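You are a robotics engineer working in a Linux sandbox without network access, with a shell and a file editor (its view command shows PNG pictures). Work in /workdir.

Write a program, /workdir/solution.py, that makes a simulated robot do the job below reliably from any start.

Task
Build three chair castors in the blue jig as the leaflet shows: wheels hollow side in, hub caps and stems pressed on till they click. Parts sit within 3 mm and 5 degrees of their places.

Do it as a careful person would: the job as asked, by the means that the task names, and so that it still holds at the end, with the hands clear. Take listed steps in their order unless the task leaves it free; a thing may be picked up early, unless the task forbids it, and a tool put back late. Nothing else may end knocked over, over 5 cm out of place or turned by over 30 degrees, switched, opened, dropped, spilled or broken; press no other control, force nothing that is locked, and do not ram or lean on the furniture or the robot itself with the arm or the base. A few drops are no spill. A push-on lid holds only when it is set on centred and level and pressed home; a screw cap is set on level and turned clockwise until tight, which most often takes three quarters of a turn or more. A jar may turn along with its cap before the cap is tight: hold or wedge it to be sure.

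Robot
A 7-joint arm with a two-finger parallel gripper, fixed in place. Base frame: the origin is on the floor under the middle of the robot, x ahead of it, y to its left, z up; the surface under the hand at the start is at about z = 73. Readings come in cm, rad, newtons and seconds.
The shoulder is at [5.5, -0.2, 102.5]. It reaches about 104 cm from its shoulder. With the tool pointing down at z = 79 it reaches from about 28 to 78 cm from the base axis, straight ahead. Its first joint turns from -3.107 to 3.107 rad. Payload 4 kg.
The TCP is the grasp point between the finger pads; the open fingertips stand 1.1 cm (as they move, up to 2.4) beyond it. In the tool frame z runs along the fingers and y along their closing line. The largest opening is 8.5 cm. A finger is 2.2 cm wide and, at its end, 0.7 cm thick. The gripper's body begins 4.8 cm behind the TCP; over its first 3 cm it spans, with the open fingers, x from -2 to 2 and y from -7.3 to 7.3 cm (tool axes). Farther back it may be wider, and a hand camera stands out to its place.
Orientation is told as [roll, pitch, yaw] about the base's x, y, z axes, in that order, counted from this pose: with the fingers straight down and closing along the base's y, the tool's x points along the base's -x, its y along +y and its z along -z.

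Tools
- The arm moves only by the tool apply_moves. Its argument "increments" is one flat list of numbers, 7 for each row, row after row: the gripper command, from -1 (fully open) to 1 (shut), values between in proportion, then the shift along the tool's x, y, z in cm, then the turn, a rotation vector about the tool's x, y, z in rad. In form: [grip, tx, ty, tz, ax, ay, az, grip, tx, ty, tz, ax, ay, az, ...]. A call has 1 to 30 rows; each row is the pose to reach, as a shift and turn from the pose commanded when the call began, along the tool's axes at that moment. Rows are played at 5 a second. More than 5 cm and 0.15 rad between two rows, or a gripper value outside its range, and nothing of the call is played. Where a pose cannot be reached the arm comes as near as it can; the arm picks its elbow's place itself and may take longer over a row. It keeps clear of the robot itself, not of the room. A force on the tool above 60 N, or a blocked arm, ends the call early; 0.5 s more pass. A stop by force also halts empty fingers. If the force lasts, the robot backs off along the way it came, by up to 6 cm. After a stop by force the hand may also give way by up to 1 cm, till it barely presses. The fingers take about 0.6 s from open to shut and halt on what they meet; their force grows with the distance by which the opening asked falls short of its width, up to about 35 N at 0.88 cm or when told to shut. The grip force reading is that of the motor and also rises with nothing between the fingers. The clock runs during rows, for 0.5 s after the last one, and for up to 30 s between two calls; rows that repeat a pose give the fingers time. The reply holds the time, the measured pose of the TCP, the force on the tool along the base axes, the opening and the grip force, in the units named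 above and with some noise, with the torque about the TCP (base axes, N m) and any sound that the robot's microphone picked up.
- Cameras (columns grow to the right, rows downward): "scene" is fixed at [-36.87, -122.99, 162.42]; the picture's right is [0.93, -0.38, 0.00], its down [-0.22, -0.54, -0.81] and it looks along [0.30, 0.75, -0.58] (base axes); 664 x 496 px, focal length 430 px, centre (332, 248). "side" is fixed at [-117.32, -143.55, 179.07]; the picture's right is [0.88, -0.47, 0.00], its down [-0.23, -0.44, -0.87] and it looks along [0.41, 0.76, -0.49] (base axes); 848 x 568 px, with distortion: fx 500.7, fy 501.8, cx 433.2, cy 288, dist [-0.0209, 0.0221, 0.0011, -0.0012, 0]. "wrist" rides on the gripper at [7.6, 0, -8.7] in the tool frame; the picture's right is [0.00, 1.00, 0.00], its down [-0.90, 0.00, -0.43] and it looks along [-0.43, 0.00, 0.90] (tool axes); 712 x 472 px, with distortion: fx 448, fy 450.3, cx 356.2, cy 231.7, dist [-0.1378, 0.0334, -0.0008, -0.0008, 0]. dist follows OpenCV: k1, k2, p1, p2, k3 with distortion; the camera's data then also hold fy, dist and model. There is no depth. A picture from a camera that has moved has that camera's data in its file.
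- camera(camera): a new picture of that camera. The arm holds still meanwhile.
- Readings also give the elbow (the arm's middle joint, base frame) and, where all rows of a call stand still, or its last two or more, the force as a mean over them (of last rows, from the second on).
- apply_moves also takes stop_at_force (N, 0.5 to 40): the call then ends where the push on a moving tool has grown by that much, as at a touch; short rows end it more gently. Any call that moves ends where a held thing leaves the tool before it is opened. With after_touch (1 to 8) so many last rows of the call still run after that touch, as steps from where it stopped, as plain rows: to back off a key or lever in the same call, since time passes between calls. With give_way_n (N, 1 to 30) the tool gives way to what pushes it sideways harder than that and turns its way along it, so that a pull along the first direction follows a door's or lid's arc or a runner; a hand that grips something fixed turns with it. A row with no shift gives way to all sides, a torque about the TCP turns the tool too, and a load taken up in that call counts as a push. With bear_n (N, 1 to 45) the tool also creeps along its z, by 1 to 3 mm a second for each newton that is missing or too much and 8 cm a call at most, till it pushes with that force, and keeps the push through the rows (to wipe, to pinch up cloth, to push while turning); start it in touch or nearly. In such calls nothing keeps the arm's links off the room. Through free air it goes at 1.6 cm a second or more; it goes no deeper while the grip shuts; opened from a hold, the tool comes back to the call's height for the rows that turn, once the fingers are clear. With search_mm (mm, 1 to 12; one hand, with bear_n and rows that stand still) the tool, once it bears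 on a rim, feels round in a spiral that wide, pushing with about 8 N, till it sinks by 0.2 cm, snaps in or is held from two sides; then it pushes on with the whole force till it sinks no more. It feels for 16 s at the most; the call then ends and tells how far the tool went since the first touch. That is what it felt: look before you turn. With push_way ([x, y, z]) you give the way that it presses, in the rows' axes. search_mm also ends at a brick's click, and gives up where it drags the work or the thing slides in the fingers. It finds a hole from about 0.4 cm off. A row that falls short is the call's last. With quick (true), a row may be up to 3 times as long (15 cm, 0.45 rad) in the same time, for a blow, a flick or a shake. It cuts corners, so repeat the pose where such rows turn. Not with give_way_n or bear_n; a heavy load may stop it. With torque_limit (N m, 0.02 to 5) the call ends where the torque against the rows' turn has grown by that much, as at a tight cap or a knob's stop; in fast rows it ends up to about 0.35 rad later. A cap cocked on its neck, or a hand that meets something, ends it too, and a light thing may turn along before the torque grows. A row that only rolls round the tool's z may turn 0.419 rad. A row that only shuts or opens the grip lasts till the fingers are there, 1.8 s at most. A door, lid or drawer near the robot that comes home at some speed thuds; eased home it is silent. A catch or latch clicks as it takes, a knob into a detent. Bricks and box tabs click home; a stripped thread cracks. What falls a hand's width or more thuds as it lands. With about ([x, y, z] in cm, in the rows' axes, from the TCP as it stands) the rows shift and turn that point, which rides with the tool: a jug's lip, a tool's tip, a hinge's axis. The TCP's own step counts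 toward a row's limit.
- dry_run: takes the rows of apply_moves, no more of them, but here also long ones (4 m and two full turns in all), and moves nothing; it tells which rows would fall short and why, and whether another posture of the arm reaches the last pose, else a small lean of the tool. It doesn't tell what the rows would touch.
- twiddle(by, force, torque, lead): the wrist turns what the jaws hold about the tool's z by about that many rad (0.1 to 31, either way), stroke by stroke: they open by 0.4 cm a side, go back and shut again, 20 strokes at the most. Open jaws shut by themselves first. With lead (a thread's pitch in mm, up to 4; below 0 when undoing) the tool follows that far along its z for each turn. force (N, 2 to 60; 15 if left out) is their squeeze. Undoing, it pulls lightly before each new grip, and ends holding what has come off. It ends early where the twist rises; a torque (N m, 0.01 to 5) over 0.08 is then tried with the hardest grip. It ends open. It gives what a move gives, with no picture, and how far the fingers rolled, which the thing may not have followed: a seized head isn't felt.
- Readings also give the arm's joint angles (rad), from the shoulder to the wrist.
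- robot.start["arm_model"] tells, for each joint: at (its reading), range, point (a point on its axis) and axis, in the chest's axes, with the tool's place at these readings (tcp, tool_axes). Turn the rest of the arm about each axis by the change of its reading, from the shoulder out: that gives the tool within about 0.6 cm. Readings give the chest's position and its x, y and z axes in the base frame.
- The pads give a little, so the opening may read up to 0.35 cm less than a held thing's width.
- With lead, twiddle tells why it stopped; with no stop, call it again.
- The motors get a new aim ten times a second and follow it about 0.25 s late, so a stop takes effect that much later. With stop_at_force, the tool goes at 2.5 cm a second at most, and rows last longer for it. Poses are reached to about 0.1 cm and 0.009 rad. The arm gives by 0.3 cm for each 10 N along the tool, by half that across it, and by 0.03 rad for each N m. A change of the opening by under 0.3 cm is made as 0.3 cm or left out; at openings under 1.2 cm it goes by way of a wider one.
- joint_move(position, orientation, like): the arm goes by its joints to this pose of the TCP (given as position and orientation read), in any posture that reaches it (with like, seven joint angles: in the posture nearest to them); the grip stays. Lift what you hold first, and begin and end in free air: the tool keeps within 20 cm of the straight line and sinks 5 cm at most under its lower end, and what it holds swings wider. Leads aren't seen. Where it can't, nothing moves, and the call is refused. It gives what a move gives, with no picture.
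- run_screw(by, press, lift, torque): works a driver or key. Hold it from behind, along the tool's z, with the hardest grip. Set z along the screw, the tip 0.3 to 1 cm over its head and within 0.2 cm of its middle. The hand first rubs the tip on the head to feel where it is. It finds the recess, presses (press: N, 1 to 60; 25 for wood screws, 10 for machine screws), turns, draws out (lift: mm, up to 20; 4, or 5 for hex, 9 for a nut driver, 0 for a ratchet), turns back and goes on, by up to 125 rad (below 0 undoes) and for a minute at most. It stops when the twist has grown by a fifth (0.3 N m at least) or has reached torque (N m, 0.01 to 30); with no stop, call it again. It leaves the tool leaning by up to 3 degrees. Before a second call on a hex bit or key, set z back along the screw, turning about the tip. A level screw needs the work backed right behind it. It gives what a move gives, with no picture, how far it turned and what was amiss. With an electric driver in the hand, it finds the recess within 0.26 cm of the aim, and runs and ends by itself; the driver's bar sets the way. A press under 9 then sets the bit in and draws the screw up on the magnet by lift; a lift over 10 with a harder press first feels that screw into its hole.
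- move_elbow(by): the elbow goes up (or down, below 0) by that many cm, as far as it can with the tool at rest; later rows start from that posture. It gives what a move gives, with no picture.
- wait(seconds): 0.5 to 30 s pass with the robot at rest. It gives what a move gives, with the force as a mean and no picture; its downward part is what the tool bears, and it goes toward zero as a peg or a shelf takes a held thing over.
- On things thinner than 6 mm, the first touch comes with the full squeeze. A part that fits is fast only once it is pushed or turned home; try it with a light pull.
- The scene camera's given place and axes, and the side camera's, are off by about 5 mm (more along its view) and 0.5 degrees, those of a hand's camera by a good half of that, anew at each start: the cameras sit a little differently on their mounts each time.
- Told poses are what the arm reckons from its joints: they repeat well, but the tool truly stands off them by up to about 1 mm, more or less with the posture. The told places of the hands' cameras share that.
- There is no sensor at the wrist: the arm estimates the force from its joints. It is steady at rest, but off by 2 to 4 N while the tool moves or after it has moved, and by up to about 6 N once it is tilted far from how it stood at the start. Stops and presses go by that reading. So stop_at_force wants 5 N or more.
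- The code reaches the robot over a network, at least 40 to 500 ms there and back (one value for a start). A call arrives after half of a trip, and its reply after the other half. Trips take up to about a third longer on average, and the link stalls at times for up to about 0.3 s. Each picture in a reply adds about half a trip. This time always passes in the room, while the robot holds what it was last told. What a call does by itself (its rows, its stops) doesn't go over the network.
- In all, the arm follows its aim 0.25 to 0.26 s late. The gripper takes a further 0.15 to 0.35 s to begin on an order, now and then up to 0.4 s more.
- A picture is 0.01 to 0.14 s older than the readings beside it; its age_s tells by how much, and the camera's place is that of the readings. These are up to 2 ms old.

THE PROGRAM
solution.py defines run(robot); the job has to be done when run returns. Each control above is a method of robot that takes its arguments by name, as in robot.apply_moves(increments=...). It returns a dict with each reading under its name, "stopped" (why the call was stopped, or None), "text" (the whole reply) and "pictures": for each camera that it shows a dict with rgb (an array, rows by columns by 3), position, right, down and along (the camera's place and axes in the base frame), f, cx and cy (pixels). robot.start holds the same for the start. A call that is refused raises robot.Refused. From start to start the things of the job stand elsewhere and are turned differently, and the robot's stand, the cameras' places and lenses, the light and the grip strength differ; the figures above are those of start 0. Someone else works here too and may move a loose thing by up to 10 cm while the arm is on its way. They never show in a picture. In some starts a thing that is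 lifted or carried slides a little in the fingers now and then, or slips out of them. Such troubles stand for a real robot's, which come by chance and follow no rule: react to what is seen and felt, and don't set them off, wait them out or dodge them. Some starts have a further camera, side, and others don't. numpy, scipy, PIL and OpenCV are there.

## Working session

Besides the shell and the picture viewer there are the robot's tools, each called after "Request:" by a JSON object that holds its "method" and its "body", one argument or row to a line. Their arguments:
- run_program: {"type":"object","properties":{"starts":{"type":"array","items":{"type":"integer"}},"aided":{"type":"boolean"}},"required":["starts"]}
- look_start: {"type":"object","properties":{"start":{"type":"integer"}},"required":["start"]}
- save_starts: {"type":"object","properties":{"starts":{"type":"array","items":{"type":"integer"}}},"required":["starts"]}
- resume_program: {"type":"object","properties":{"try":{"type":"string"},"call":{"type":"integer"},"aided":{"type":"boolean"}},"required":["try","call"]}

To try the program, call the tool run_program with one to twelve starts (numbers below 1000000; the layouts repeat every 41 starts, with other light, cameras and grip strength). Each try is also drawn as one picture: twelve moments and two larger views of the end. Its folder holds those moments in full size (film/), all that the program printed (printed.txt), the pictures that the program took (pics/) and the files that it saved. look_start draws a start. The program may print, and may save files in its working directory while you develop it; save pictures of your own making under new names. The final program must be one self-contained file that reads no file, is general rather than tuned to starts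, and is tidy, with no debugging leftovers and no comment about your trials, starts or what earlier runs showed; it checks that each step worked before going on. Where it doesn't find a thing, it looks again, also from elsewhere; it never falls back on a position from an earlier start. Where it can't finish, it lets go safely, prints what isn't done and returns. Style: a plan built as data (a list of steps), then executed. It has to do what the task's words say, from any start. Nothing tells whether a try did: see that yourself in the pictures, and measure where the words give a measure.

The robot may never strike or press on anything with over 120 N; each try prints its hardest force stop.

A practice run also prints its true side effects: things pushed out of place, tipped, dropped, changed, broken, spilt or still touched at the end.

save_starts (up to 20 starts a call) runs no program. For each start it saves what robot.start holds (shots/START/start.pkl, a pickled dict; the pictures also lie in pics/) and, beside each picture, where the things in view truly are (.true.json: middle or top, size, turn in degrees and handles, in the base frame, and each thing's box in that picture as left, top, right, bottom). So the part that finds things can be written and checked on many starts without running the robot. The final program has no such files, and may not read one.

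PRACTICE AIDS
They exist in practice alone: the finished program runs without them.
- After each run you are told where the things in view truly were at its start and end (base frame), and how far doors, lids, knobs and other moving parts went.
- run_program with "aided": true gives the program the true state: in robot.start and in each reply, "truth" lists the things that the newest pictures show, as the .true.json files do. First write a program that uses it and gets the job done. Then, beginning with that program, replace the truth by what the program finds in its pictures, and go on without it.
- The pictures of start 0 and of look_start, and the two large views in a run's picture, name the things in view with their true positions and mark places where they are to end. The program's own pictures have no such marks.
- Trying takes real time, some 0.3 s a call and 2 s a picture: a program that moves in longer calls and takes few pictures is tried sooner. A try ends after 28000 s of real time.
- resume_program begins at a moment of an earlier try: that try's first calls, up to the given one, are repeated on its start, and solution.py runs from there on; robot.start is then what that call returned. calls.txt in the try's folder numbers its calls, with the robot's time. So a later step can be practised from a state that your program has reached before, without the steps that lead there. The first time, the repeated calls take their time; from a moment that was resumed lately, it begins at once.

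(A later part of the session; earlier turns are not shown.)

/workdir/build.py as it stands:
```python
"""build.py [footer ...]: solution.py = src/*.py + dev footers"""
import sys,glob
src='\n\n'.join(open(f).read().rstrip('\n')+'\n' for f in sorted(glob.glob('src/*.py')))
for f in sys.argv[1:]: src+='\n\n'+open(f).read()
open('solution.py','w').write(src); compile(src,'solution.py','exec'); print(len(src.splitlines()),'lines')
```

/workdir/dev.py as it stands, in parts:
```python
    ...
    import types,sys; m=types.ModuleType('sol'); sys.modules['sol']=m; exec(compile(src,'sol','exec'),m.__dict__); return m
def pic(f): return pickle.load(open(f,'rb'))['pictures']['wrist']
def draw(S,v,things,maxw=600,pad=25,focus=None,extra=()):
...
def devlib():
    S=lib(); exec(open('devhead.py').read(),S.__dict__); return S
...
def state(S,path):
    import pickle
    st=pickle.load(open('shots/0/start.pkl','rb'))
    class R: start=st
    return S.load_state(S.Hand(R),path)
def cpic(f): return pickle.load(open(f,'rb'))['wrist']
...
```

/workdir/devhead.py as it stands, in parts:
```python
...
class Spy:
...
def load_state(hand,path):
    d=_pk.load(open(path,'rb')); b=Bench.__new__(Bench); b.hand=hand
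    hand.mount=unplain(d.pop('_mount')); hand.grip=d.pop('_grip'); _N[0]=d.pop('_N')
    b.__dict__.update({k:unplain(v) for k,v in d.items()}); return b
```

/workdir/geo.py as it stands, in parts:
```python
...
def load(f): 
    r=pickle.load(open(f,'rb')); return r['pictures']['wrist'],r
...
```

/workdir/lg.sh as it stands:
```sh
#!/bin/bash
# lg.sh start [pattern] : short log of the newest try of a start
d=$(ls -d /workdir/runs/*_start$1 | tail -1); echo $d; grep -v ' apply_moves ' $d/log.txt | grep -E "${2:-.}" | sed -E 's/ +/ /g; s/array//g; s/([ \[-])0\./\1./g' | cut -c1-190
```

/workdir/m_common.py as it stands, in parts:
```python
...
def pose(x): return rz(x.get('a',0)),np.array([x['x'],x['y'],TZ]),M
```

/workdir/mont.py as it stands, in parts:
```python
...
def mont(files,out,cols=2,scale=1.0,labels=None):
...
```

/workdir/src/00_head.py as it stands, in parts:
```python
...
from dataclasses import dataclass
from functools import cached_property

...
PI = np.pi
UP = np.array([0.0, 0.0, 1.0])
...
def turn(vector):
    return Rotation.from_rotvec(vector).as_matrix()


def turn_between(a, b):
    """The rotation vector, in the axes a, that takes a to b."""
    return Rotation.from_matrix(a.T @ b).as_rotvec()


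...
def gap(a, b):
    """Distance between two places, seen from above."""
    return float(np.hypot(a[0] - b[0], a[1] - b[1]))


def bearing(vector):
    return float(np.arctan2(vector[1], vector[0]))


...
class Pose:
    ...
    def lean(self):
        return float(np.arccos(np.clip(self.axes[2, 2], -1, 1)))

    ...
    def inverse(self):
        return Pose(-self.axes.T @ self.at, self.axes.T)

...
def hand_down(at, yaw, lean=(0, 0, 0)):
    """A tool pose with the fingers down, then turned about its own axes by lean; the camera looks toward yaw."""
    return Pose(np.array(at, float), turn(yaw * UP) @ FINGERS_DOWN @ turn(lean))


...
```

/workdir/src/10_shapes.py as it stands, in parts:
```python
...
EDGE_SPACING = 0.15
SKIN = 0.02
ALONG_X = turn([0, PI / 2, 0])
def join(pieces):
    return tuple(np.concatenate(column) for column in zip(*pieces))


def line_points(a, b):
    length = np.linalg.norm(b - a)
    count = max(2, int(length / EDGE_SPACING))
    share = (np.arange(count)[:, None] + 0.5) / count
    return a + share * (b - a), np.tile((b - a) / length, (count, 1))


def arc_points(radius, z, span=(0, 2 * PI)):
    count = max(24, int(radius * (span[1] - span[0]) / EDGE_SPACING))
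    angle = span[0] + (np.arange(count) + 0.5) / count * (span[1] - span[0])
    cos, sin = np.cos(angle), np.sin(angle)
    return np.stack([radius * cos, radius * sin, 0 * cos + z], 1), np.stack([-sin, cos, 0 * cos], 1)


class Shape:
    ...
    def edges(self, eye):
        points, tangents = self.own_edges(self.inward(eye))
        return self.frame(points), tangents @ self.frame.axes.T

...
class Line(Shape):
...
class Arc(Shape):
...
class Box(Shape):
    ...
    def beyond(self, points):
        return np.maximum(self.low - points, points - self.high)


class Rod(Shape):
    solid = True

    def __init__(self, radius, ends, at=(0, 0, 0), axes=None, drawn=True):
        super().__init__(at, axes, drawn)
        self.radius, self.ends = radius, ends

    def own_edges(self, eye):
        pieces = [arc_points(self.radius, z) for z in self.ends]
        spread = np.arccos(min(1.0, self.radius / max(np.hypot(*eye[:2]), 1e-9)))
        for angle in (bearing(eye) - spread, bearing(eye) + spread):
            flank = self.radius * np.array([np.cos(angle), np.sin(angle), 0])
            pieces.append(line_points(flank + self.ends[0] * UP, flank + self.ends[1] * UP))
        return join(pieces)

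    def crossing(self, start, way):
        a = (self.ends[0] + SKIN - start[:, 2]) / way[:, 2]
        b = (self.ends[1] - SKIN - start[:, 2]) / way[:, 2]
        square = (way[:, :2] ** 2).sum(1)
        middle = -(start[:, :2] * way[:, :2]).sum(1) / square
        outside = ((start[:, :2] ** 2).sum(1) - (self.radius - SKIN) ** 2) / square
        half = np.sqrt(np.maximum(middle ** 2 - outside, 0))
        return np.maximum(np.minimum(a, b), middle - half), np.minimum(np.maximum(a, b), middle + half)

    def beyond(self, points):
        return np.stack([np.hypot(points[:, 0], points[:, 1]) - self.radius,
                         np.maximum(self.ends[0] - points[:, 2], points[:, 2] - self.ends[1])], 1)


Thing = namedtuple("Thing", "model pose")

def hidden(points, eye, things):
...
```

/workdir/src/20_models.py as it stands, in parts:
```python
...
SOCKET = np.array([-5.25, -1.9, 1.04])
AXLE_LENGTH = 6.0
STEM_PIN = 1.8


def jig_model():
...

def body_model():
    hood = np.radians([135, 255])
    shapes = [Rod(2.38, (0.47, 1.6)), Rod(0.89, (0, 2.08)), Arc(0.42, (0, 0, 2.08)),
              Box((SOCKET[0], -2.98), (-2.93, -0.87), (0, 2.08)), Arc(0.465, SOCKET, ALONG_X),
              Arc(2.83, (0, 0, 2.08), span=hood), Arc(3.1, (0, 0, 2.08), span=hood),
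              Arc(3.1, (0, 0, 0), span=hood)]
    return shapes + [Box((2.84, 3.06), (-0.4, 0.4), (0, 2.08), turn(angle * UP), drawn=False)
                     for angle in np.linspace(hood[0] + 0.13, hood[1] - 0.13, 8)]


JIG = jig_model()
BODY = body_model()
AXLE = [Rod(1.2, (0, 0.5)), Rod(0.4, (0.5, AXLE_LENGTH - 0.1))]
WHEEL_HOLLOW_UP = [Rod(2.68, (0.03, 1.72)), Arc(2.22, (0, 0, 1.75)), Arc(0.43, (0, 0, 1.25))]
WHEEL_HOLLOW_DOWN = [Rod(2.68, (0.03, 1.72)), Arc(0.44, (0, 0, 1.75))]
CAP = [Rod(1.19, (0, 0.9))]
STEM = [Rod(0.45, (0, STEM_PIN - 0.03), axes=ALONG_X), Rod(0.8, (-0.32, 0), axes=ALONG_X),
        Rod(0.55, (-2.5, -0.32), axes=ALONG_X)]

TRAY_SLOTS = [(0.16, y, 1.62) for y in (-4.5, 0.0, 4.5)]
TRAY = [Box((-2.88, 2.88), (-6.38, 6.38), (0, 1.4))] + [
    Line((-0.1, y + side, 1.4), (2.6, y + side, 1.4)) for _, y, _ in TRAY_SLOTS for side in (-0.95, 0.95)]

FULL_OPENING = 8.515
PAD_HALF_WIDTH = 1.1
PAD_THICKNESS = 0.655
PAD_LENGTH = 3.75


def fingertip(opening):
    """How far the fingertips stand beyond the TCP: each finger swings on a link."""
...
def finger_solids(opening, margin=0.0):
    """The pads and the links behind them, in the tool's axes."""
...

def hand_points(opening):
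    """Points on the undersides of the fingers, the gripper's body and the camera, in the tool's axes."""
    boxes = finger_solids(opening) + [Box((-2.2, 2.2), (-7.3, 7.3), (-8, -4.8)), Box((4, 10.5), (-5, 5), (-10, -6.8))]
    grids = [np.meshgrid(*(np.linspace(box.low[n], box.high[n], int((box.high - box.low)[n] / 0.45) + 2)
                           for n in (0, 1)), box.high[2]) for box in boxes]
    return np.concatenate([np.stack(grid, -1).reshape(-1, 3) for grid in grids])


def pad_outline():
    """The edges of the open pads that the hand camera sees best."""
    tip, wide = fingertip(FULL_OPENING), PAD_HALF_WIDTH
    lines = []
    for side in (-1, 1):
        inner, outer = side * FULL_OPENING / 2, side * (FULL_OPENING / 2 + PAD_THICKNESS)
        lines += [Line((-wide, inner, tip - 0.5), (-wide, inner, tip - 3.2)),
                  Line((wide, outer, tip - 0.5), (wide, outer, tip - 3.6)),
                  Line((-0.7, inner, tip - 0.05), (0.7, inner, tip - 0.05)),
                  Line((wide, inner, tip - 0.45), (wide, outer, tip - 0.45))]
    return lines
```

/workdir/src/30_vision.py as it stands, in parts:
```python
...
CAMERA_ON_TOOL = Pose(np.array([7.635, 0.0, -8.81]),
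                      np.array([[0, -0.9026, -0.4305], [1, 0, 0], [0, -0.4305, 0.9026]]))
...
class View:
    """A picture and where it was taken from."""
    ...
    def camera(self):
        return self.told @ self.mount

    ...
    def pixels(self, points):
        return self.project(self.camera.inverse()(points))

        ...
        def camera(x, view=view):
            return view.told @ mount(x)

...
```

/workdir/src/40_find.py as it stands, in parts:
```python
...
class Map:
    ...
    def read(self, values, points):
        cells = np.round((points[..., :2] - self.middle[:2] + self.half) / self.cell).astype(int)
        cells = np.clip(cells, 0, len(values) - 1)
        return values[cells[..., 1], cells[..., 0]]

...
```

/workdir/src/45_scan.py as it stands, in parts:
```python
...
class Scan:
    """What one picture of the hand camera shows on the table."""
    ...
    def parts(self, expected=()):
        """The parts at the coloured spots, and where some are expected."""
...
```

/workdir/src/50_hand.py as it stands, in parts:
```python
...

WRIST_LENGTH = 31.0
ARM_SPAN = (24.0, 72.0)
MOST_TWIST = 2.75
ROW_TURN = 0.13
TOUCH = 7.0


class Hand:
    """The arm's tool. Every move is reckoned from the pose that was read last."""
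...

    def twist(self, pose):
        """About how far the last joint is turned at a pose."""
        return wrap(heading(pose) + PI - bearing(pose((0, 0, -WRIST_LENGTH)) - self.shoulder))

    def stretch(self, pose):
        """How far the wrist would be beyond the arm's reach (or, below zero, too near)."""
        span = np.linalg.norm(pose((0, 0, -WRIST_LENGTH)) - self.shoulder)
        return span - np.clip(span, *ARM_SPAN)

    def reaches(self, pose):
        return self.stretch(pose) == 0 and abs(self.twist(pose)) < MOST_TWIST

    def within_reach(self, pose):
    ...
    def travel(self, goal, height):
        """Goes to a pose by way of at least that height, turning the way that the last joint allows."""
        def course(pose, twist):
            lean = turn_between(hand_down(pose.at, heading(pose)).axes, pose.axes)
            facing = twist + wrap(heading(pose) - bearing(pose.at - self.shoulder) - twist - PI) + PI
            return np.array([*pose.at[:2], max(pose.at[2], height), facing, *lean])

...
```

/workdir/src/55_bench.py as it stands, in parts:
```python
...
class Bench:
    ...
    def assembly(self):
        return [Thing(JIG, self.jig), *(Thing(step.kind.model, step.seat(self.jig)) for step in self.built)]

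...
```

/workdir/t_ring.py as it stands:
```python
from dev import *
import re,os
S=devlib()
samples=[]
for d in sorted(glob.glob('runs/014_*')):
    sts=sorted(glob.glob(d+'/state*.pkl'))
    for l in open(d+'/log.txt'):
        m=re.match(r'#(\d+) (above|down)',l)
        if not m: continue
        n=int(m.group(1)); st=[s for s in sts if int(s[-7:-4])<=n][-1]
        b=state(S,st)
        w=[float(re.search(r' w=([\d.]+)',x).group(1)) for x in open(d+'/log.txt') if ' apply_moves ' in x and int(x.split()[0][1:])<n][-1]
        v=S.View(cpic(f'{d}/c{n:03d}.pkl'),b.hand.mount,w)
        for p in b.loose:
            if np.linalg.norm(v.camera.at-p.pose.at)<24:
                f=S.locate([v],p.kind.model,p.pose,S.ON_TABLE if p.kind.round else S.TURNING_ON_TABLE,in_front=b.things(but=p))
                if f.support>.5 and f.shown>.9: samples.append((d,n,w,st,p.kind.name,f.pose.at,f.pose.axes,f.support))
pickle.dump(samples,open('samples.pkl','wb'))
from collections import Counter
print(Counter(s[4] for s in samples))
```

View /workdir/v/a.png

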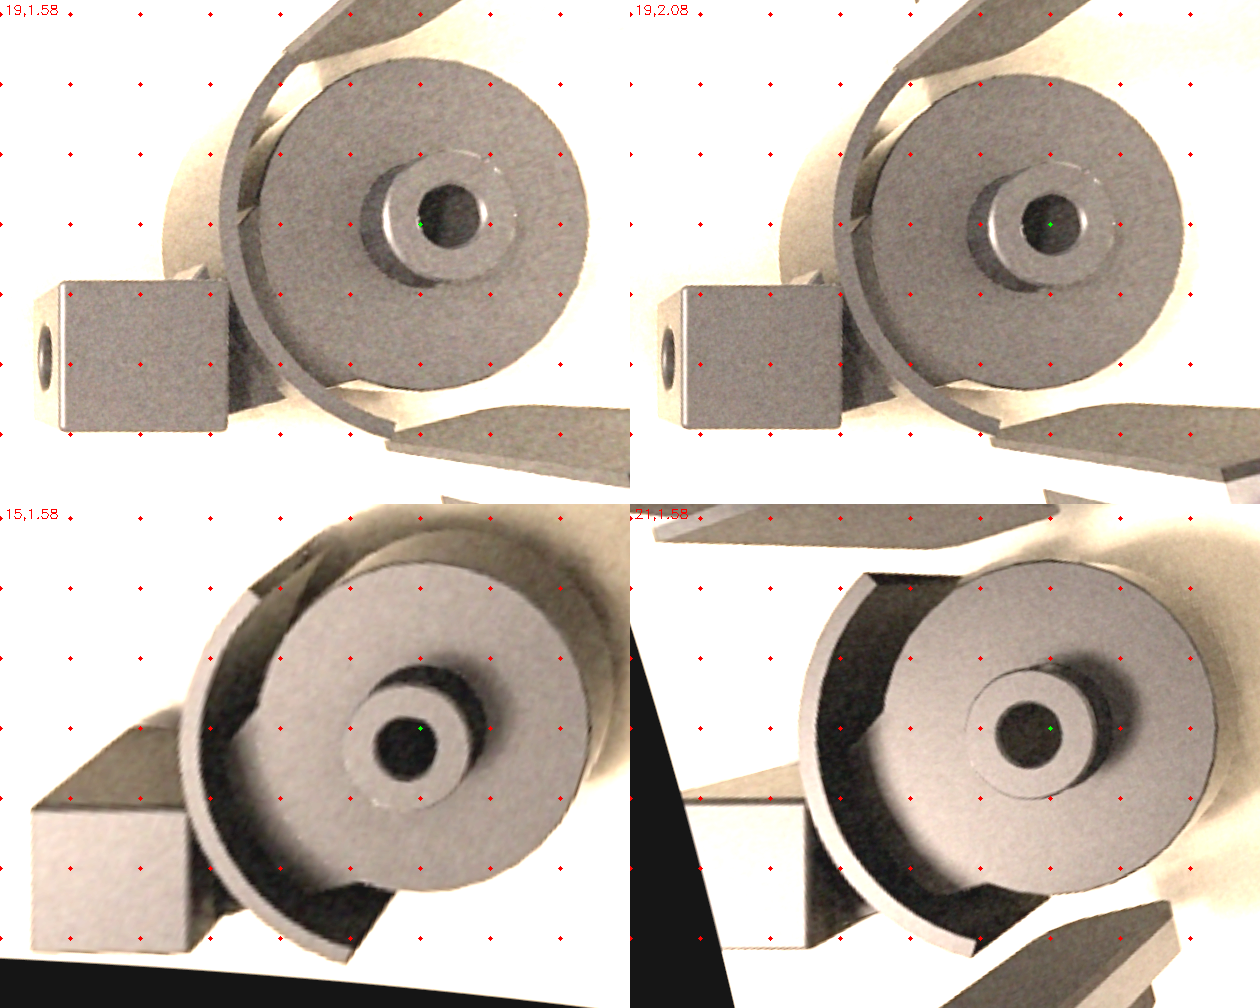

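```bash
cd /workdir; python - <<'E'
import re
p='src/10_shapes.py'; s=open(p).read()
a=s.index('class Rod(Shape):'); b=s.index('Thing = namedtuple')
s=s[:a]+'''class Turned(Shape):
    """A convex shape as from a lathe; its profile lists (radius, z) from the lower end up."""
    solid = True

    def __init__(self, profile, at=(0, 0, 0), axes=None, drawn=True):
        super().__init__(at, axes, drawn)
        self.profile = np.array(profile, float)
        self.ends = self.profile[[0, -1], 1]
        self.normals = np.array([(0, -1), *np.diff(self.profile, axis=0)[:, ::-1] * [1, -1], (0, 1)])

    def own_edges(self, eye):
        pieces = []
        for n, (radius, z) in enumerate(self.profile):
            points, tangents = arc_points(radius, z)
            to_eye = np.stack([points[:, :2] @ eye[:2] / radius - radius, eye[2] - points[:, 2]], 1)
            below, above = (to_eye @ self.normals[n:n + 2].T > 0).T
            seen = below | above if z in self.ends else below ^ above
            pieces.append((points[seen], tangents[seen]))
        for low, high, normal in zip(self.profile, self.profile[1:], self.normals[1:]):
            cos = (low[0] - normal[1] / normal[0] * (eye[2] - low[1])) / max(np.hypot(*eye[:2]), 1e-9)
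            if abs(cos) < 1 and high[1] - low[1] > 2 * EDGE_SPACING:
                for angle in (bearing(eye) - np.arccos(cos), bearing(eye) + np.arccos(cos)):
                    plane = np.array([[np.cos(angle), np.sin(angle), 0], UP])
                    pieces.append(line_points(low @ plane, high @ plane))
        return join(pieces)

    def crossing(self, start, way):
        a = (self.ends[0] + SKIN - start[:, 2]) / way[:, 2]
        b = (self.ends[1] - SKIN - start[:, 2]) / way[:, 2]
        square = (way[:, :2] ** 2).sum(1)
        middle = -(start[:, :2] * way[:, :2]).sum(1) / square
        outside = ((start[:, :2] ** 2).sum(1) - (self.profile[:, 0].min() - SKIN) ** 2) / square
        half = np.sqrt(np.maximum(middle ** 2 - outside, 0))
        return np.maximum(np.minimum(a, b), middle - half), np.minimum(np.maximum(a, b), middle + half)

    def beyond(self, points):
        return np.stack([np.hypot(points[:, 0], points[:, 1]) - self.profile[:, 0].max(),
                         np.maximum(self.ends[0] - points[:, 2], points[:, 2] - self.ends[1])], 1)


def rod(radius, low, high, **placing):
    return Turned([(radius, low), (radius, high)], **placing)


'''+s[b:]
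open(p,'w').write(s)
p='src/20_models.py'; s=open(p).read()
a=s.index('def body_model'); b=s.index('TRAY_SLOTS =')
s=s[:a]+'''def body_model():
    """The disc and its boss, the block with the socket, the web between them and the hood."""
    hood = np.radians([135.5, 255.5])
    shapes = [rod(2.39, 0.5, 1.58), rod(0.89, 0, 2.08), Arc(0.43, (0, 0, 2.08)), Arc(0.43, (0, 0, 0)),
              Box((SOCKET[0], -2.98), (-2.93, -0.87), (0, 2.08)), Arc(0.465, SOCKET, ALONG_X),
              Box((1.7, 2.9), (-1.35, 1.35), (0.45, 1.63), turn(np.radians(211) * UP), drawn=False)]
    shapes += [Arc(radius, (0, 0, z), span=hood) for radius in (2.84, 3.09) for z in (0, 2.08)]
    for angle in hood:
        outward = turn(angle * UP)[:, 0]
        shapes += [Line(radius * outward, radius * outward + 2.08 * UP) for radius in (2.84, 3.09)]
        shapes += [Line(2.84 * outward + z * UP, 3.09 * outward + z * UP) for z in (0, 2.08)]
    return shapes + [Box((2.84, 3.06), (-0.4, 0.4), (0, 2.08), turn(angle * UP), drawn=False)
                     for angle in np.linspace(hood[0] + 0.13, hood[1] - 0.13, 8)]


def wheel_model(face):
    """A wheel whose hollow side is at the height face."""
    return [Turned([(2.66, 0), (2.75, 0.12), (2.75, WHEEL_WIDTH - 0.12), (2.66, WHEEL_WIDTH)]),
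            Arc(2.24, (0, 0, face)), Arc(0.43, (0, 0, WHEEL_WIDTH - face))]


JIG = jig_model()
BODY = body_model()
AXLE = [rod(1.2, 0, 0.5), Turned([(0.4, 0.5), (0.4, AXLE_LENGTH - 0.12), (0.3, AXLE_LENGTH)])]
WHEEL_HOLLOW_UP, WHEEL_HOLLOW_DOWN = wheel_model(WHEEL_WIDTH), wheel_model(0)
CAP = [Turned([(1.2, 0), (1.2, 0.9), (1.05, 1.05)]), Arc(0.42, (0, 0, 0))]
STEM = [rod(0.45, 0, STEM_PIN - 0.03, axes=ALONG_X), rod(0.8, -0.32, 0, axes=ALONG_X),
        rod(0.55, -2.5, -0.32, axes=ALONG_X)]

'''+s[b:]
s=s.replace('STEM_PIN = 1.8\n','STEM_PIN = 1.8\nWHEEL_WIDTH = 1.75\n')
open(p,'w').write(s)
E
./lg.sh 2 | awk '/above body of castor 3/{p=1} p' | grep -vE 'down|shut|TEXT' | cut -c1-130 | head -70; python t_ring.py; python - <<'E'
import pickle,numpy as np
s=pickle.load(open('/workdir/samples.pkl','rb'))
for k in set(x[4] for x in s): print(k,np.percentile([x[-1] for x in s if x[4]==k],[0,25,50,100]).round(2))
E
```

```text
#139 above body of castor 3 1.34 4.8 16 (([-.003, -.103, . ]), .84)
#144 held [.131 .011 .008] [-.002 -.001 -.022] .71 | [ .171 .015 -.038] [-.006 .004 -.021] .75 |
#144 jig [ .029 -.079 .01 ] .84 .31
#145 enter 0 False [-.086 -.072 -.699] [-.8 1.1 1.4]
#146 lower [-.036 .058 1.141] [-.7 -.2 2. ]
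#147 held [ .016 .002 -.015] [-.001 .001 -.001] .72 | [ .045 .007 -.048] [-.003 .006 . ] .71 |
#147 jig [ .022 -.091 .017] .75 .33
#151 after [-.062 .016 .76 ] [ . .037 -.011] .76 .94
#154 above upper wheel of castor 1 .09 5.5 0 (([.045, .014, . ]), .73)
#156 above upper wheel of castor 1 .01 5.5 0 (([-.004, -.021, . ]), .78)
#161 held [-.038 -.002 .041] [ .001 .003 -. ] .62 | [-.035 -.011 .027] [-.003 .017 . ] .63 |
#161 jig [-.038 .016 .001] .79 .34
#162 enter 0 False [ .007 .012 -.712] [-1.2 .1 .7]
#163 lower [-.003 -.028 .048] [-2. 1.7 5.8]
#166 after [.068 .034 .039] [ .009 -.002 -. ] .79 .96
#168 above upper wheel of castor 2 .01 5.5 0 (([ .066, -.002, . ]), .77)
#173 held [-.026 -.006 -.001] [.001 . . ] .65 | [ .017 -.009 -.067] [-.002 .021 -. ] .64 |
#173 jig [-.021 -.014 .009] .83 .39
#174 enter 0 False [-.037 .008 -.669] [-.2 .7 1.9]
#175 lower [-.047 -.042 .001] [-.9 1.5 6.4]
#178 after [.054 .032 .045] [ .012 -.001 -. ] .82 .96
#180 above upper wheel of castor 3 .06 5.5 0 (([.022, .005, . ]), .68)
#182 above upper wheel of castor 3 .02 5.5 0 (([ .024, -.009, . ]), .77)
#187 held [-.001 .001 .024] [.001 .002 . ] .63 | [ .014 -. -.005] [ . .017 -. ] .61 |
#187 jig [-.021 -.023 -. ] .89 .26
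#188 enter 0 False [-.02 -.005 -.696] [-2.1 .5 .1]
#189 lower [.04 .005 .674] [-1.9 -.5 1.1]
#192 after [.153 .03 .686] [-.022 .039 -. ] .69 .96
#194 above hub cap of castor 1 .1 2.4 0 (([ .079, -.005, . ]), .87)
#196 above hub cap of castor 1 .02 2.4 0 (([-.009, .011, . ]), .8)
#201 held [-.017 -.006 .004] [-. -. -.] .83 | [ .023 -.009 -.068] [-. -.445 . ] .86 |
#201 jig [-.014 -.028 -.006] .93 .43
#202 enter 0 False [-.089 .026 -.566] [-1.2 .5 2.6]
#202 lower [-.089 .026 .134] [-1.2 .5 2.6]
#208 press 7 snap [-.029 -.094 -.006] [-2.2 3.8 15.3]
#212 after [-.036 -.019 .112] [.011 .009 . ] .97 1.0
#214 above hub cap of castor 2 .47 2.4 0 (([.017, .07 , . ]), .88)
#219 held [-.009 -.007 .002] [-. -.001 . ] .87 | [-.046 -.006 -.017] [ . -.49 -. ] .93 |
#219 jig [-.024 -.025 .008] .94 .42
#220 enter 0 False [-.05 -.058 -.6 ] [-1.6 .5 2.9]
#220 lower [-.05 -.058 .1 ] [-1.6 .5 2.9]
#226 press 7 snap [ .01 -.188 -.03 ] [-3.3 3.4 16.9]
#230 after [ .025 -.045 .071] [.016 .007 . ] .93 1.0
#233 above hub cap of castor 3 2.04 2.4 8 (([-.009, -.006, . ]), .88)
#239 held [ .017 -.007 .013] [-. -. .] .90 | [-.035 -.005 .087] [ . -.014 -. ] .92 |
#239 jig [-.013 .007 -.003] .85 .31
#240 enter 0 True [ .014 -.12 .071] [-1.5 .2 1.6]
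#242 held [-.004 -. .008] [-. -. -.] .91 | [-.045 .001 .064] [-. -.013 . ] .93 |
#242 jig [-.019 .012 -.007] .83 .32
#243 enter 1 True [-.042 -.109 .068] [-1.2 .7 .8]
#245 enter 2 True [-.007 -.085 .058] [-1.9 1.3 1.7]
#247 enter 3 True [ .012 -.061 .058] [-.2 -.7 1.9]
#249 enter 4 True [-.013 -.065 .098] [-2. .3 1.9]
#251 enter 5 True [ .063 -.034 .078] [-2.5 -.3 .5]
#253 enter 6 True [-.016 -.098 .088] [-1.5 .7 1.2]
#255 enter 7 True [ .059 -.013 .108] [-1.2 .4 1.7]
#257 enter 8 True [ .018 -.07 .078] [-1.7 .5 2.9]
#259 enter 9 True [ .006 -.012 .098] [-2. -.3 1.9]
#261 enter 10 True [ .046 -.091 .128] [-1. .6 2.2]
#263 enter 11 True [-.002 .001 .068] [-1.5 .7 1.9]
#265 enter 12 True [ .039 -.017 .018] [-1.1 -.3 1.6]
#267 enter 13 True [-.021 .013 .048] [-1.4 -1.4 2. ]
#268 MISHAP the part does not go on
Counter({'hub cap': 31, 'axle': 28, 'upper wheel': 24, 'body': 24, 'lower wheel': 19})
body [0.55 0.62 0.7  0.9 ]
upper wheel [0.54 0.6  0.64 0.71]
axle [0.69 0.78 0.84 0.92]
hub cap [0.69 0.79 0.83 0.92]
lower wheel [0.6  0.78 0.85 0.92]
```

```bash
cd /workdir; cat > t_hand.py <<'E'
from dev import *
from scipy.spatial.transform import Rotation
S=devlib()
ims=[]
for n in (0,2,5,7,9,14):
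    st=pickle.load(open(f'shots/{n}/start.pkl','rb'))
    class R: start=st
    h=S.Hand(R); v=S.View(st['pictures']['scene'])
    model=[S.Box((-2.2,2.2),(-7.3,7.3),(-8,-4.8)),S.Box((4,10.5),(-5,5),(-10,-6.8)),S.rod(4.6,-31,-14),S.rod(3.8,-14,-8)]
    c=v.pixels(h.pose((2,0,-12))).astype(int); r=55; sc=4.5
    im=v.rgb[max(c[1]-r,0):c[1]+r,c[0]-r:c[0]+r,::-1]; im=(255*(im/255.)**.7).astype(np.uint8); im=cv2.resize(im,None,fx=sc,fy=sc,interpolation=cv2.INTER_CUBIC)
    eye=h.pose.inverse()(v.camera.at)
    for s in model:
        p=s.edges(eye)[0][::3]
        for q in (v.pixels(h.pose(p))-[c[0]-r,max(c[1]-r,0)]+.5)*sc: cv2.circle(im,tuple(q.astype(int)),0,(0,0,255),-1)
    ims.append(im); print(n,eye.round(0))
mont.mont(ims,'v/a.png',3,1)
E
python t_hand.py
```

```text
0 [ 61. -84. -56.]
2 [-160.  158. -112.]
5 [ 55. -51. -80.]
7 [  42. -105.  -24.]
9 [129. -13. -69.]
14 [172. -32. -38.]
```

View /workdir/v/a.png

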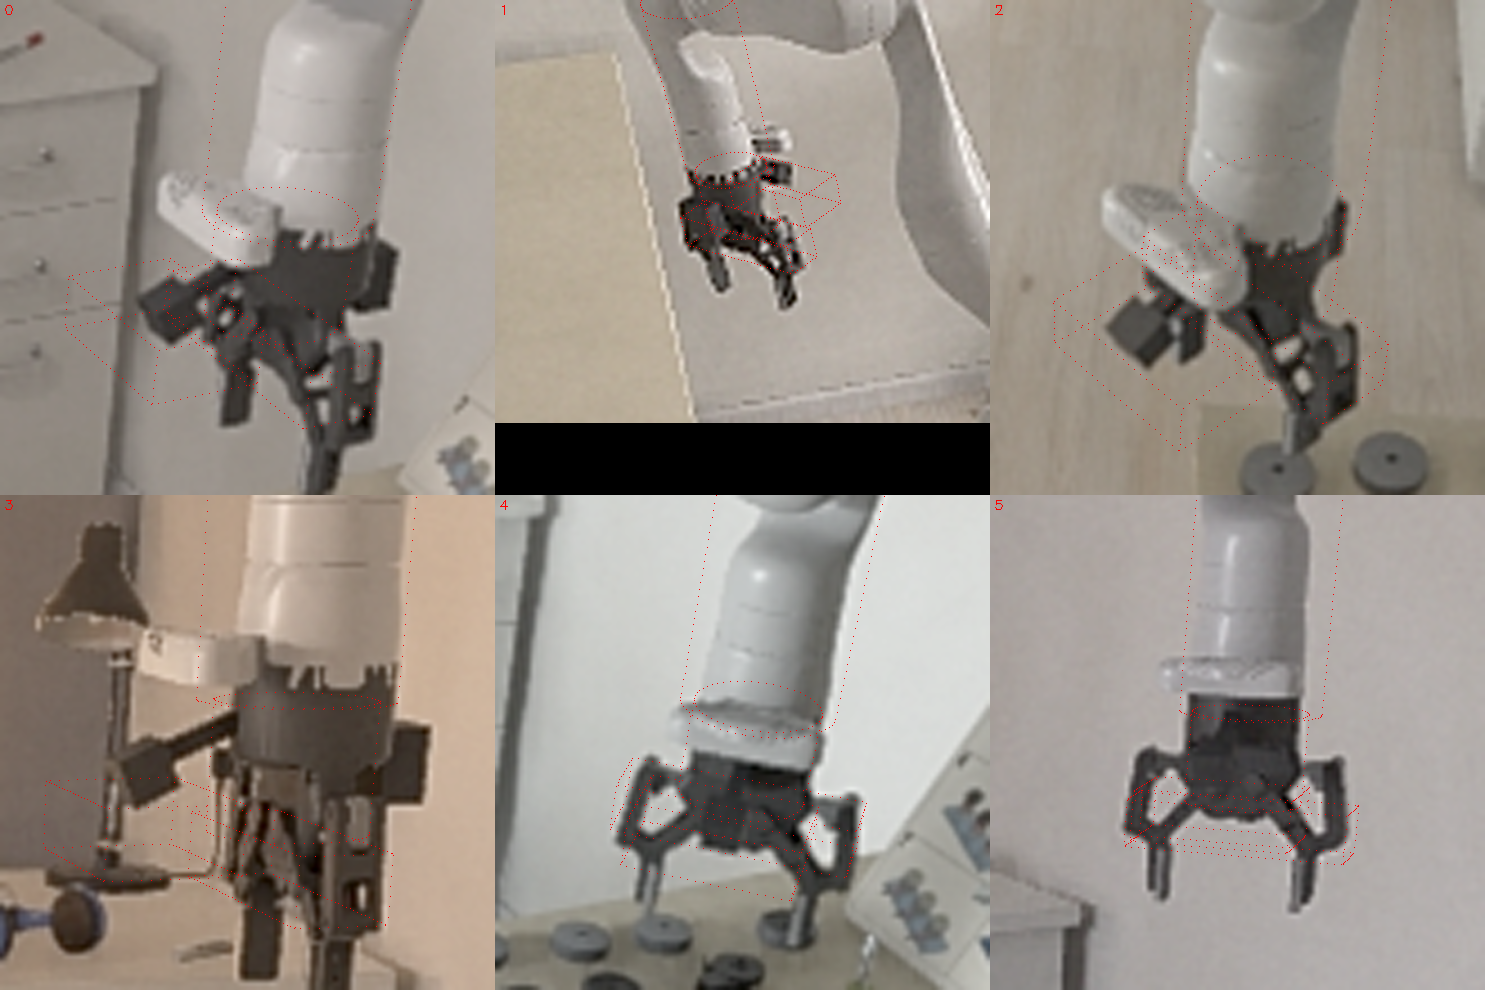

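```bash
cd /workdir; python - <<'E'
p='src/00_head.py'; s=open(p).read()
s=s.replace("from functools import cached_property","from functools import cache, cached_property")
s=s.replace('''def bearing(vector):''','''def unit(vector):
    return vector / max(np.linalg.norm(vector), 1e-9)


def angle_between(a, b):
    return float(np.arctan2(np.linalg.norm(np.cross(a, b)), np.dot(a, b)))


def bearing(vector):''')
s=s.replace("return float(np.arccos(np.clip(self.axes[2, 2], -1, 1)))","return angle_between(self.axes[:, 2], UP)")
open(p,'w').write(s)

p='src/10_shapes.py'; s=open(p).read()
s=s.replace('''        return np.maximum(self.low - points, points - self.high)

''','''        return np.maximum(self.low - points, points - self.high)

    def surface(self, spacing):
        steps = (np.linspace(low, high, int((high - low) / spacing) + 2) for low, high in zip(self.low, self.high))
        grid = np.stack(np.meshgrid(*steps), -1).reshape(-1, 3)
        return self.frame(grid[self.beyond(grid).max(1) > -1e-6])

''')
open(p,'w').write(s)

p='src/20_models.py'; s=open(p).read()
a=s.index('def hand_points'); b=s.index('def pad_outline')
s=s[:a]+'''# Behind the fingers: their linkage, the gripper's body and its plug, the two cameras and the wrist.
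HAND_SOLIDS = [Box((-2.1, 2.1), (-7.3, 7.3), (-10.5, -4.8)), Box((-3.8, 3.8), (-4.3, 4.3), (-15, -7.5)),
               Box((-6.5, -3.8), (-3, 3), (-13.5, -9.3)), Box((5, 10), (-2, 2), (-12, -7.8)),
               Box((4, 8.5), (-5, 5), (-18.5, -15)), Box((-4.6, 4.6), (-4.6, 4.6), (-35, -15))]
HAND_POINTS = np.concatenate([box.surface(1.5) for box in HAND_SOLIDS])


@cache
def finger_points(opening):
    return np.concatenate([box.surface(0.45 if box.high[2] > 0 else 0.9) for box in finger_solids(opening)])


'''+s[b:]
open(p,'w').write(s)

p='src/50_hand.py'; s=open(p).read()
s=s.replace('''WRIST_LENGTH = 31.0
''','''UPPER_ARM, FOREARM, WRIST_LENGTH = 42.1, 31.5, 31.0
''').replace('''MOST_TWIST = 2.75
''','''MOST_TWIST = 2.75
WRIST_BEND = (0.2, 1.95)
TRAVEL_LEAN = 0.45
''')
a=s.index('    def twist(self'); b=s.index('    def stretch(self')
s=s[:a]+'''    def forearm(self, pose):
        """The forearm's direction at a pose, with the elbow up."""
        span = pose((0, 0, -WRIST_LENGTH)) - self.shoulder
        length = np.linalg.norm(span)
        dip = np.arccos(np.clip((length ** 2 + FOREARM ** 2 - UPPER_ARM ** 2) / (2 * length * FOREARM), -1, 1))
        return turn(dip * unit(np.cross(UP, span))) @ span / length

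    def twist(self, pose):
        """About how far the last joint is turned at a pose."""
        x, y, _ = self.forearm(pose) @ pose.axes
        return float(np.arctan2(-y, x))

'''+s[b:]
s=s.replace('''        return self.stretch(pose) == 0 and abs(self.twist(pose)) < MOST_TWIST
''','''        bend = angle_between(self.forearm(pose), pose.axes[:, 2])
        return self.stretch(pose) == 0 and abs(self.twist(pose)) < MOST_TWIST and WRIST_BEND[0] < bend < WRIST_BEND[1]
''')
s=s.replace('''            facing = twist +''','''            lean = unit(lean) * min(np.linalg.norm(lean), TRAVEL_LEAN)
            facing = twist +''')
open(p,'w').write(s)
E
cat > e6.py <<'E'
def run(robot):
    robot=Spy(robot); hand=Hand(robot)
    b=load_state(hand,'/workdir/runs/014_start4/state021.pkl')
    rng=np.random.default_rng(1); n=0
    while n<26:
        p=hand_down(b.jig((rng.uniform(-12,10),rng.uniform(-25,22),16)),rng.uniform(-PI,PI),[(0,0,0),(0,.96,0),(0,-.78,0),(0,.96,0),(0,-.78,0),(.7,0,0)][n%6])
        if b.jig.inverse()(p((0,0,-33)))[0]>10 or not hand.reaches(p): continue
        n+=1
        try: hand.travel(p,p.at[2]); r=''
        except Mishap as m: r=str(m)[:90]
        j=hand.reply['joint angles']
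        print(n%6,f"tw {hand.twist(p):.2f} j7 {j[6]:.2f} bend {angle_between(hand.forearm(p),p.axes[:,2]):.2f} j6 {j[5]:.2f} j5 {j[4]:.2f} j3 {j[2]:.2f} err {np.linalg.norm(turn_between(p.axes,hand.pose.axes)):.2f}",hand.force,r)
E
python build.py devhead.py e6.py; python - <<'E'
import sys; sys.path.insert(0,'/workdir')
from dev import *
S=devlib()
for n in (0,2,5,7):
    st=pickle.load(open(f'/workdir/shots/{n}/start.pkl','rb'))
    class R: start=st
    h=S.Hand(R); print(h.twist(h.pose),st['joint angles'][5:],S.angle_between(h.forearm(h.pose),h.pose.axes[:,2]))
print(st['arm_model']['range'], np.linalg.norm(np.diff(np.array(st['arm_model']['point'])[[1,3,5]],axis=0),axis=1), len(S.HAND_POINTS),len(S.finger_points(3.)))
print(S.hand_down((0,0,0),0,(0,.9,0))(S.CAMERA_ON_TOOL.at))
E
```

```text
1407 lines
2.0005322602899893 [1.4, -1.976] 1.3986918922485947
1.301528811142787 [1.302, -1.292] 1.3035596504139626
2.015756106001108 [1.129, -2.0] 1.132200502421946
2.8739668343365894 [1.361, -2.62] 1.3228680469498704
[[-3.05433, 3.05433], [-2.19911, 2.19911], [-3.05433, 3.05433], [0.03491, 2.53073], [-3.05433, 3.05433], [-2.04204, 2.04204], [-3.05433, 3.05433]] [42.078 31.434] 1132 952
[ 2.155  0.    11.457]
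```

```bash
cd /workdir; sed -i 's/return float(np.arctan2(-y, x))/return float(np.arctan2(y, x))/' src/50_hand.py; python build.py devhead.py e6.py
```

```text
1407 lines
```

Request:
{"method": "resume_program", "body": {
  "try": "014_start4",
  "call": 21
}}

```text
start 4: the program crashed; ended at 216 s after 37 calls; force stops 0; side effects: none; picture: runs/015_start4/film.png
truly, at the start (base frame, cm): 
truly, at the end (base frame, cm): 
1 tw 1.60 j7 1.14 bend 1.09 j6 1.24 j5 0.63 j3 -0.86 err 0.01 [ 0.2 -0.3 -0.1] 
2 tw -2.59 j7 -2.41 bend 1.70 j6 1.61 j5 0.38 j3 0.36 err 0.00 [-1.4  0.6  1. ] 
3 tw 0.58 j7 0.79 bend 0.50 j6 0.88 j5 1.90 j3 -0.77 err 0.01 [-1.  -3.7 -2.1] 
4 tw 2.49 j7 1.40 bend 1.03 j6 0.45 j5 0.06 j3 -1.18 err 0.01 [ 2.6 -4.  -1.4] 
5 tw -1.18 j7 -1.26 bend 1.10 j6 1.02 j5 -0.75 j3 -0.21 err 0.00 [ 1.2 -2.  -2.5] 
0 tw 0.13 j7 -0.26 bend 0.53 j6 0.33 j5 -0.59 j3 -0.47 err 0.01 [ 1.7 -3.3 -3.1] 
1 tw 0.45 j7 0.30 bend 1.24 j6 1.27 j5 0.24 j3 -0.31 err 0.01 [-0.3  0.  -1.2] 
2 tw -2.73 j7 -1.35 bend 0.74 j6 -0.29 j5 0.39 j3 1.18 err 0.01 [-0.5 -2.8 -1.3] 
3 tw -0.64 j7 -0.72 bend 1.56 j6 1.51 j5 -0.45 j3 -0.17 err 0.01 [ 1.1 -1.  -0.8] 
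4 tw 2.61 j7 1.03 bend 0.73 j6 -0.14 j5 0.00 j3 -1.03 err 0.00 [ 1.7 -3.4 -1.5] 
5 tw -1.10 j7 -1.25 bend 0.57 j6 0.35 j5 -1.13 j3 -0.40 err 0.01 [ 2.9 -1.5 -3.1] 
0 tw 0.24 j7 0.09 bend 0.76 j6 0.62 j5 -0.73 j3 -0.32 err 0.01 [ 1.6 -3.3 -2.6] 
1 tw 2.56 j7 2.20 bend 1.18 j6 1.29 j5 0.57 j3 -0.73 err 0.01 [-0.1 -1.4 -0.7] 
2 tw -2.19 j7 -1.81 bend 1.40 j6 1.15 j5 0.29 j3 0.80 err 0.01 [-0.8 -1.2  0.4] 
3 tw 0.81 j7 0.77 bend 0.86 j6 0.93 j5 1.22 j3 -0.17 err 0.01 [-0.7 -2.1 -0.9] 
4 tw 2.62 j7 0.71 bend 0.42 j6 -0.28 j5 -0.16 j3 -0.64 err 0.01 [ 0.5 -3.4 -2.1] 
5 tw -0.16 j7 -0.67 bend 0.38 j6 0.50 j5 -2.40 j3 0.56 err 0.01 [ 1.7 -2.3 -0.7] 
Traceback (most recent call last):
  File "solution.py", line 1404, in run
    try: hand.travel(p,p.at[2]); r=''
         ~~~~~~~~~~~^^^^^^^^^^^
  File "solution.py", line 901, in travel
    stopped = self.play(poses + self.line(poses[-1], goal, 2.0))
  File "solution.py", line 872, in play
    if self.note(self.robot.apply_moves(increments=np.ravel(rows).tolist(), **options)):
                 ~~~~~~~~~~~~~~~~~~~~~~^^^^^^^^^^^^^^^^^^^^^^^^^^^^^^^^^^^^^^^^^^^^^^^
  File "solution.py", line 1362, in g
    out=f(**kw); _N[0]+=1
Refused: row 1 steps farther than a row can; nothing moved
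```

```bash
cd /workdir; tail -4 runs/015_start4/log.txt | cut -c1-420; tail -2 runs/015_start4/calls.txt | cut -c1-300
```

```text
#55 apply_moves t=205.1 {} p=[22.82, -48.05, 90.09] o=[0.004, -0.778, -1.15] f=[1.7, -2.3, -0.7] w=8.52 g=0.0  
#56 apply_moves t=211.6 {} p=[21.0, -48.45, 90.25] o=[-0.137, -0.318, 0.901] f=[0.0, 0.2, -0.9] w=8.52 g=0.1  
#57 apply_moves t=215.7 {} p=[19.56, -48.63, 90.19] o=[-0.241, -0.208, 2.545] f=[-0.2, 1.1, -0.6] w=8.52 g=0.2  {'out of reach, approached as far as the arm can': 'row 16 (row 16: joint 6, 7 at its end (1 is at the shoulder); short by 0.2 cm and 0.07 rad)'}
   TEXT out of reach, approached as far as the arm can: row 16 (row 16: joint 6, 7 at its end (1 is at the shoulder); short by 0.2 cm and 0.07 rad)
56 211.6 s apply_moves
57 215.7 s apply_moves
```

```bash
cd /workdir; cat t_map.py | head -40; cat > t_ov.py <<'E'
from dev import *
import sys
S=devlib()
samples=pickle.load(open('samples.pkl','rb'))
ims=[]
for name,k in (('upper wheel',0),('upper wheel',5),('upper wheel',11),('body',0),('body',3),('hub cap',0)):
    d,n,w,st,kk,at,ax,sup=sorted([s for s in samples if s[4]==name],key=lambda s:s[-1])[k]
    b=state(S,st); v=S.View(cpic(f'{d}/c{n:03d}.pkl'),b.hand.mount,w)
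    K={k.name:k for k in S.KINDS}[name]
    ims.append(draw(S,v,[(K.model,S.Pose(at,ax))],maxw=520,pad=10)); print(name,d,n,round(sup,2))
mont.mont(ims,'v/a.png',3,1)
E
python t_ov.py
```

```text
from dev import *; import sys
S=devlib(); ims=[]
for d in sys.argv[1:]:
    b=state(S,sorted(glob.glob(f'runs/{d}/state*.pkl'))[0]); V=[S.View(cpic(f),b.hand.mount,8.515) for f in sorted(glob.glob(f'runs/{d}/c*.pkl'))[:10]]
    im,P,px=topdown(S,b,V)
    for L,col in zip(b.clutter_distances(),((0,0,255),(255,0,255))):
        m=(b.area.read(L,P)<0).astype(np.uint8); cs,_=cv2.findContours(m,cv2.RETR_LIST,cv2.CHAIN_APPROX_SIMPLE); cv2.drawContours(im,cs,-1,col,1)
    for p in b.loose: cv2.putText(im,p.kind.name[0].upper()+str(int(p.support*10)),px(p.pose.at),0,.4,(0,255,255),1)
    ims.append(im)
mont.mont(ims,'v/a.png',3,labels=sys.argv[1:])
upper wheel runs/014_start1 182 0.54
upper wheel runs/014_start4 79 0.59
upper wheel runs/014_start4 186 0.62
body runs/014_start1 158 0.55
body runs/014_start2 108 0.59
hub cap runs/014_start1 242 0.69
```

View /workdir/v/a.png

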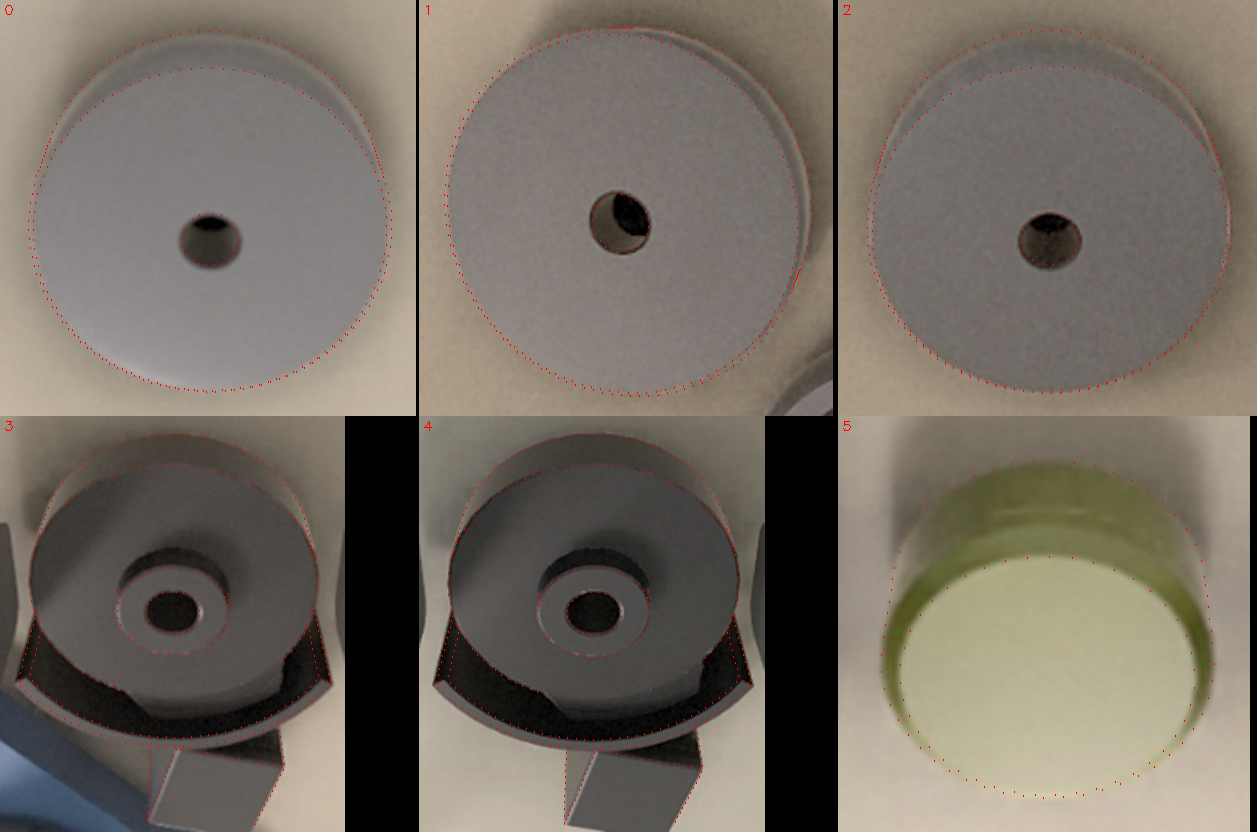

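```bash
cd /workdir; cat > t_sv.py <<'E'
from dev import *
import sys
from collections import defaultdict
S=devlib(); S.GOOD_SUPPORT=0.35
good=defaultdict(list); bad=defaultdict(list)
for d in sorted(glob.glob('runs/007_*')+glob.glob('runs/014_*')):
    sts=sorted(glob.glob(d+'/state*.pkl'))
    if not sts: continue
    b=state(S,sts[0]); best=defaultdict(float)
    for f in sorted(glob.glob(d+'/c*.pkl'))[:10]:
        sc=S.Scan(S.View(cpic(f),b.hand.mount,8.515),b.table,b.table_colour,b.assembly())
        for p in sc.parts():
            m=[q for q in b.loose if q.kind is p.kind and S.gap(q.pose.at,p.pose.at)<.4]
            if m: best[m[0]]=max(best[m[0]],p.support)
            else: bad[p.kind.name].append((round(p.support,2),d[-7:],f[-7:-4],tuple(b.jig.inverse()(p.pose.at)[:2].round().astype(int).tolist())))
    for q in b.loose:
        if q.kind.name!='stem': good[q.kind.name].append(best[q])
for k in good: print(k,len(good[k]),np.sort(good[k])[:5].round(2),sorted(bad[k])[::-1][:5])
eye=np.array([5,2,15.]); print(S.hidden(np.array([[-2.05,-1.23,1.58]]),eye,[S.Thing(S.BODY,S.NO_MOUNT_ERROR)]))
E
time python t_sv.py
```

```text
body 48 [0.73 0.75 0.76 0.8  0.82] []
hub cap 47 [0.   0.72 0.75 0.81 0.82] [(0.67, '_start7', '022', (-12, -21)), (0.57, '_start4', '002', (-14, -12)), (0.54, '_start2', '017', (17, 5)), (0.53, 'start14', '006', (-14, 8)), (0.53, '_start9', '003', (-12, -14))]
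lower wheel 48 [0.55 0.66 0.73 0.74 0.76] [(0.58, '_start1', '003', (-9, 11)), (0.57, 'start12', '003', (12, 18))]
axle 47 [0.74 0.76 0.78 0.79 0.8 ] []
upper wheel 47 [0.64 0.67 0.67 0.69 0.69] [(0.89, 'start18', '020', (-13, 11)), (0.55, '_start4', '015', (17, 0)), (0.54, '_start7', '003', (15, 12)), (0.53, 'start14', '004', (10, -7)), (0.51, '_start4', '017', (11, 11))]
[ True]
real	1m4.328s
user	1m3.585s
sys	0m1.036s
```

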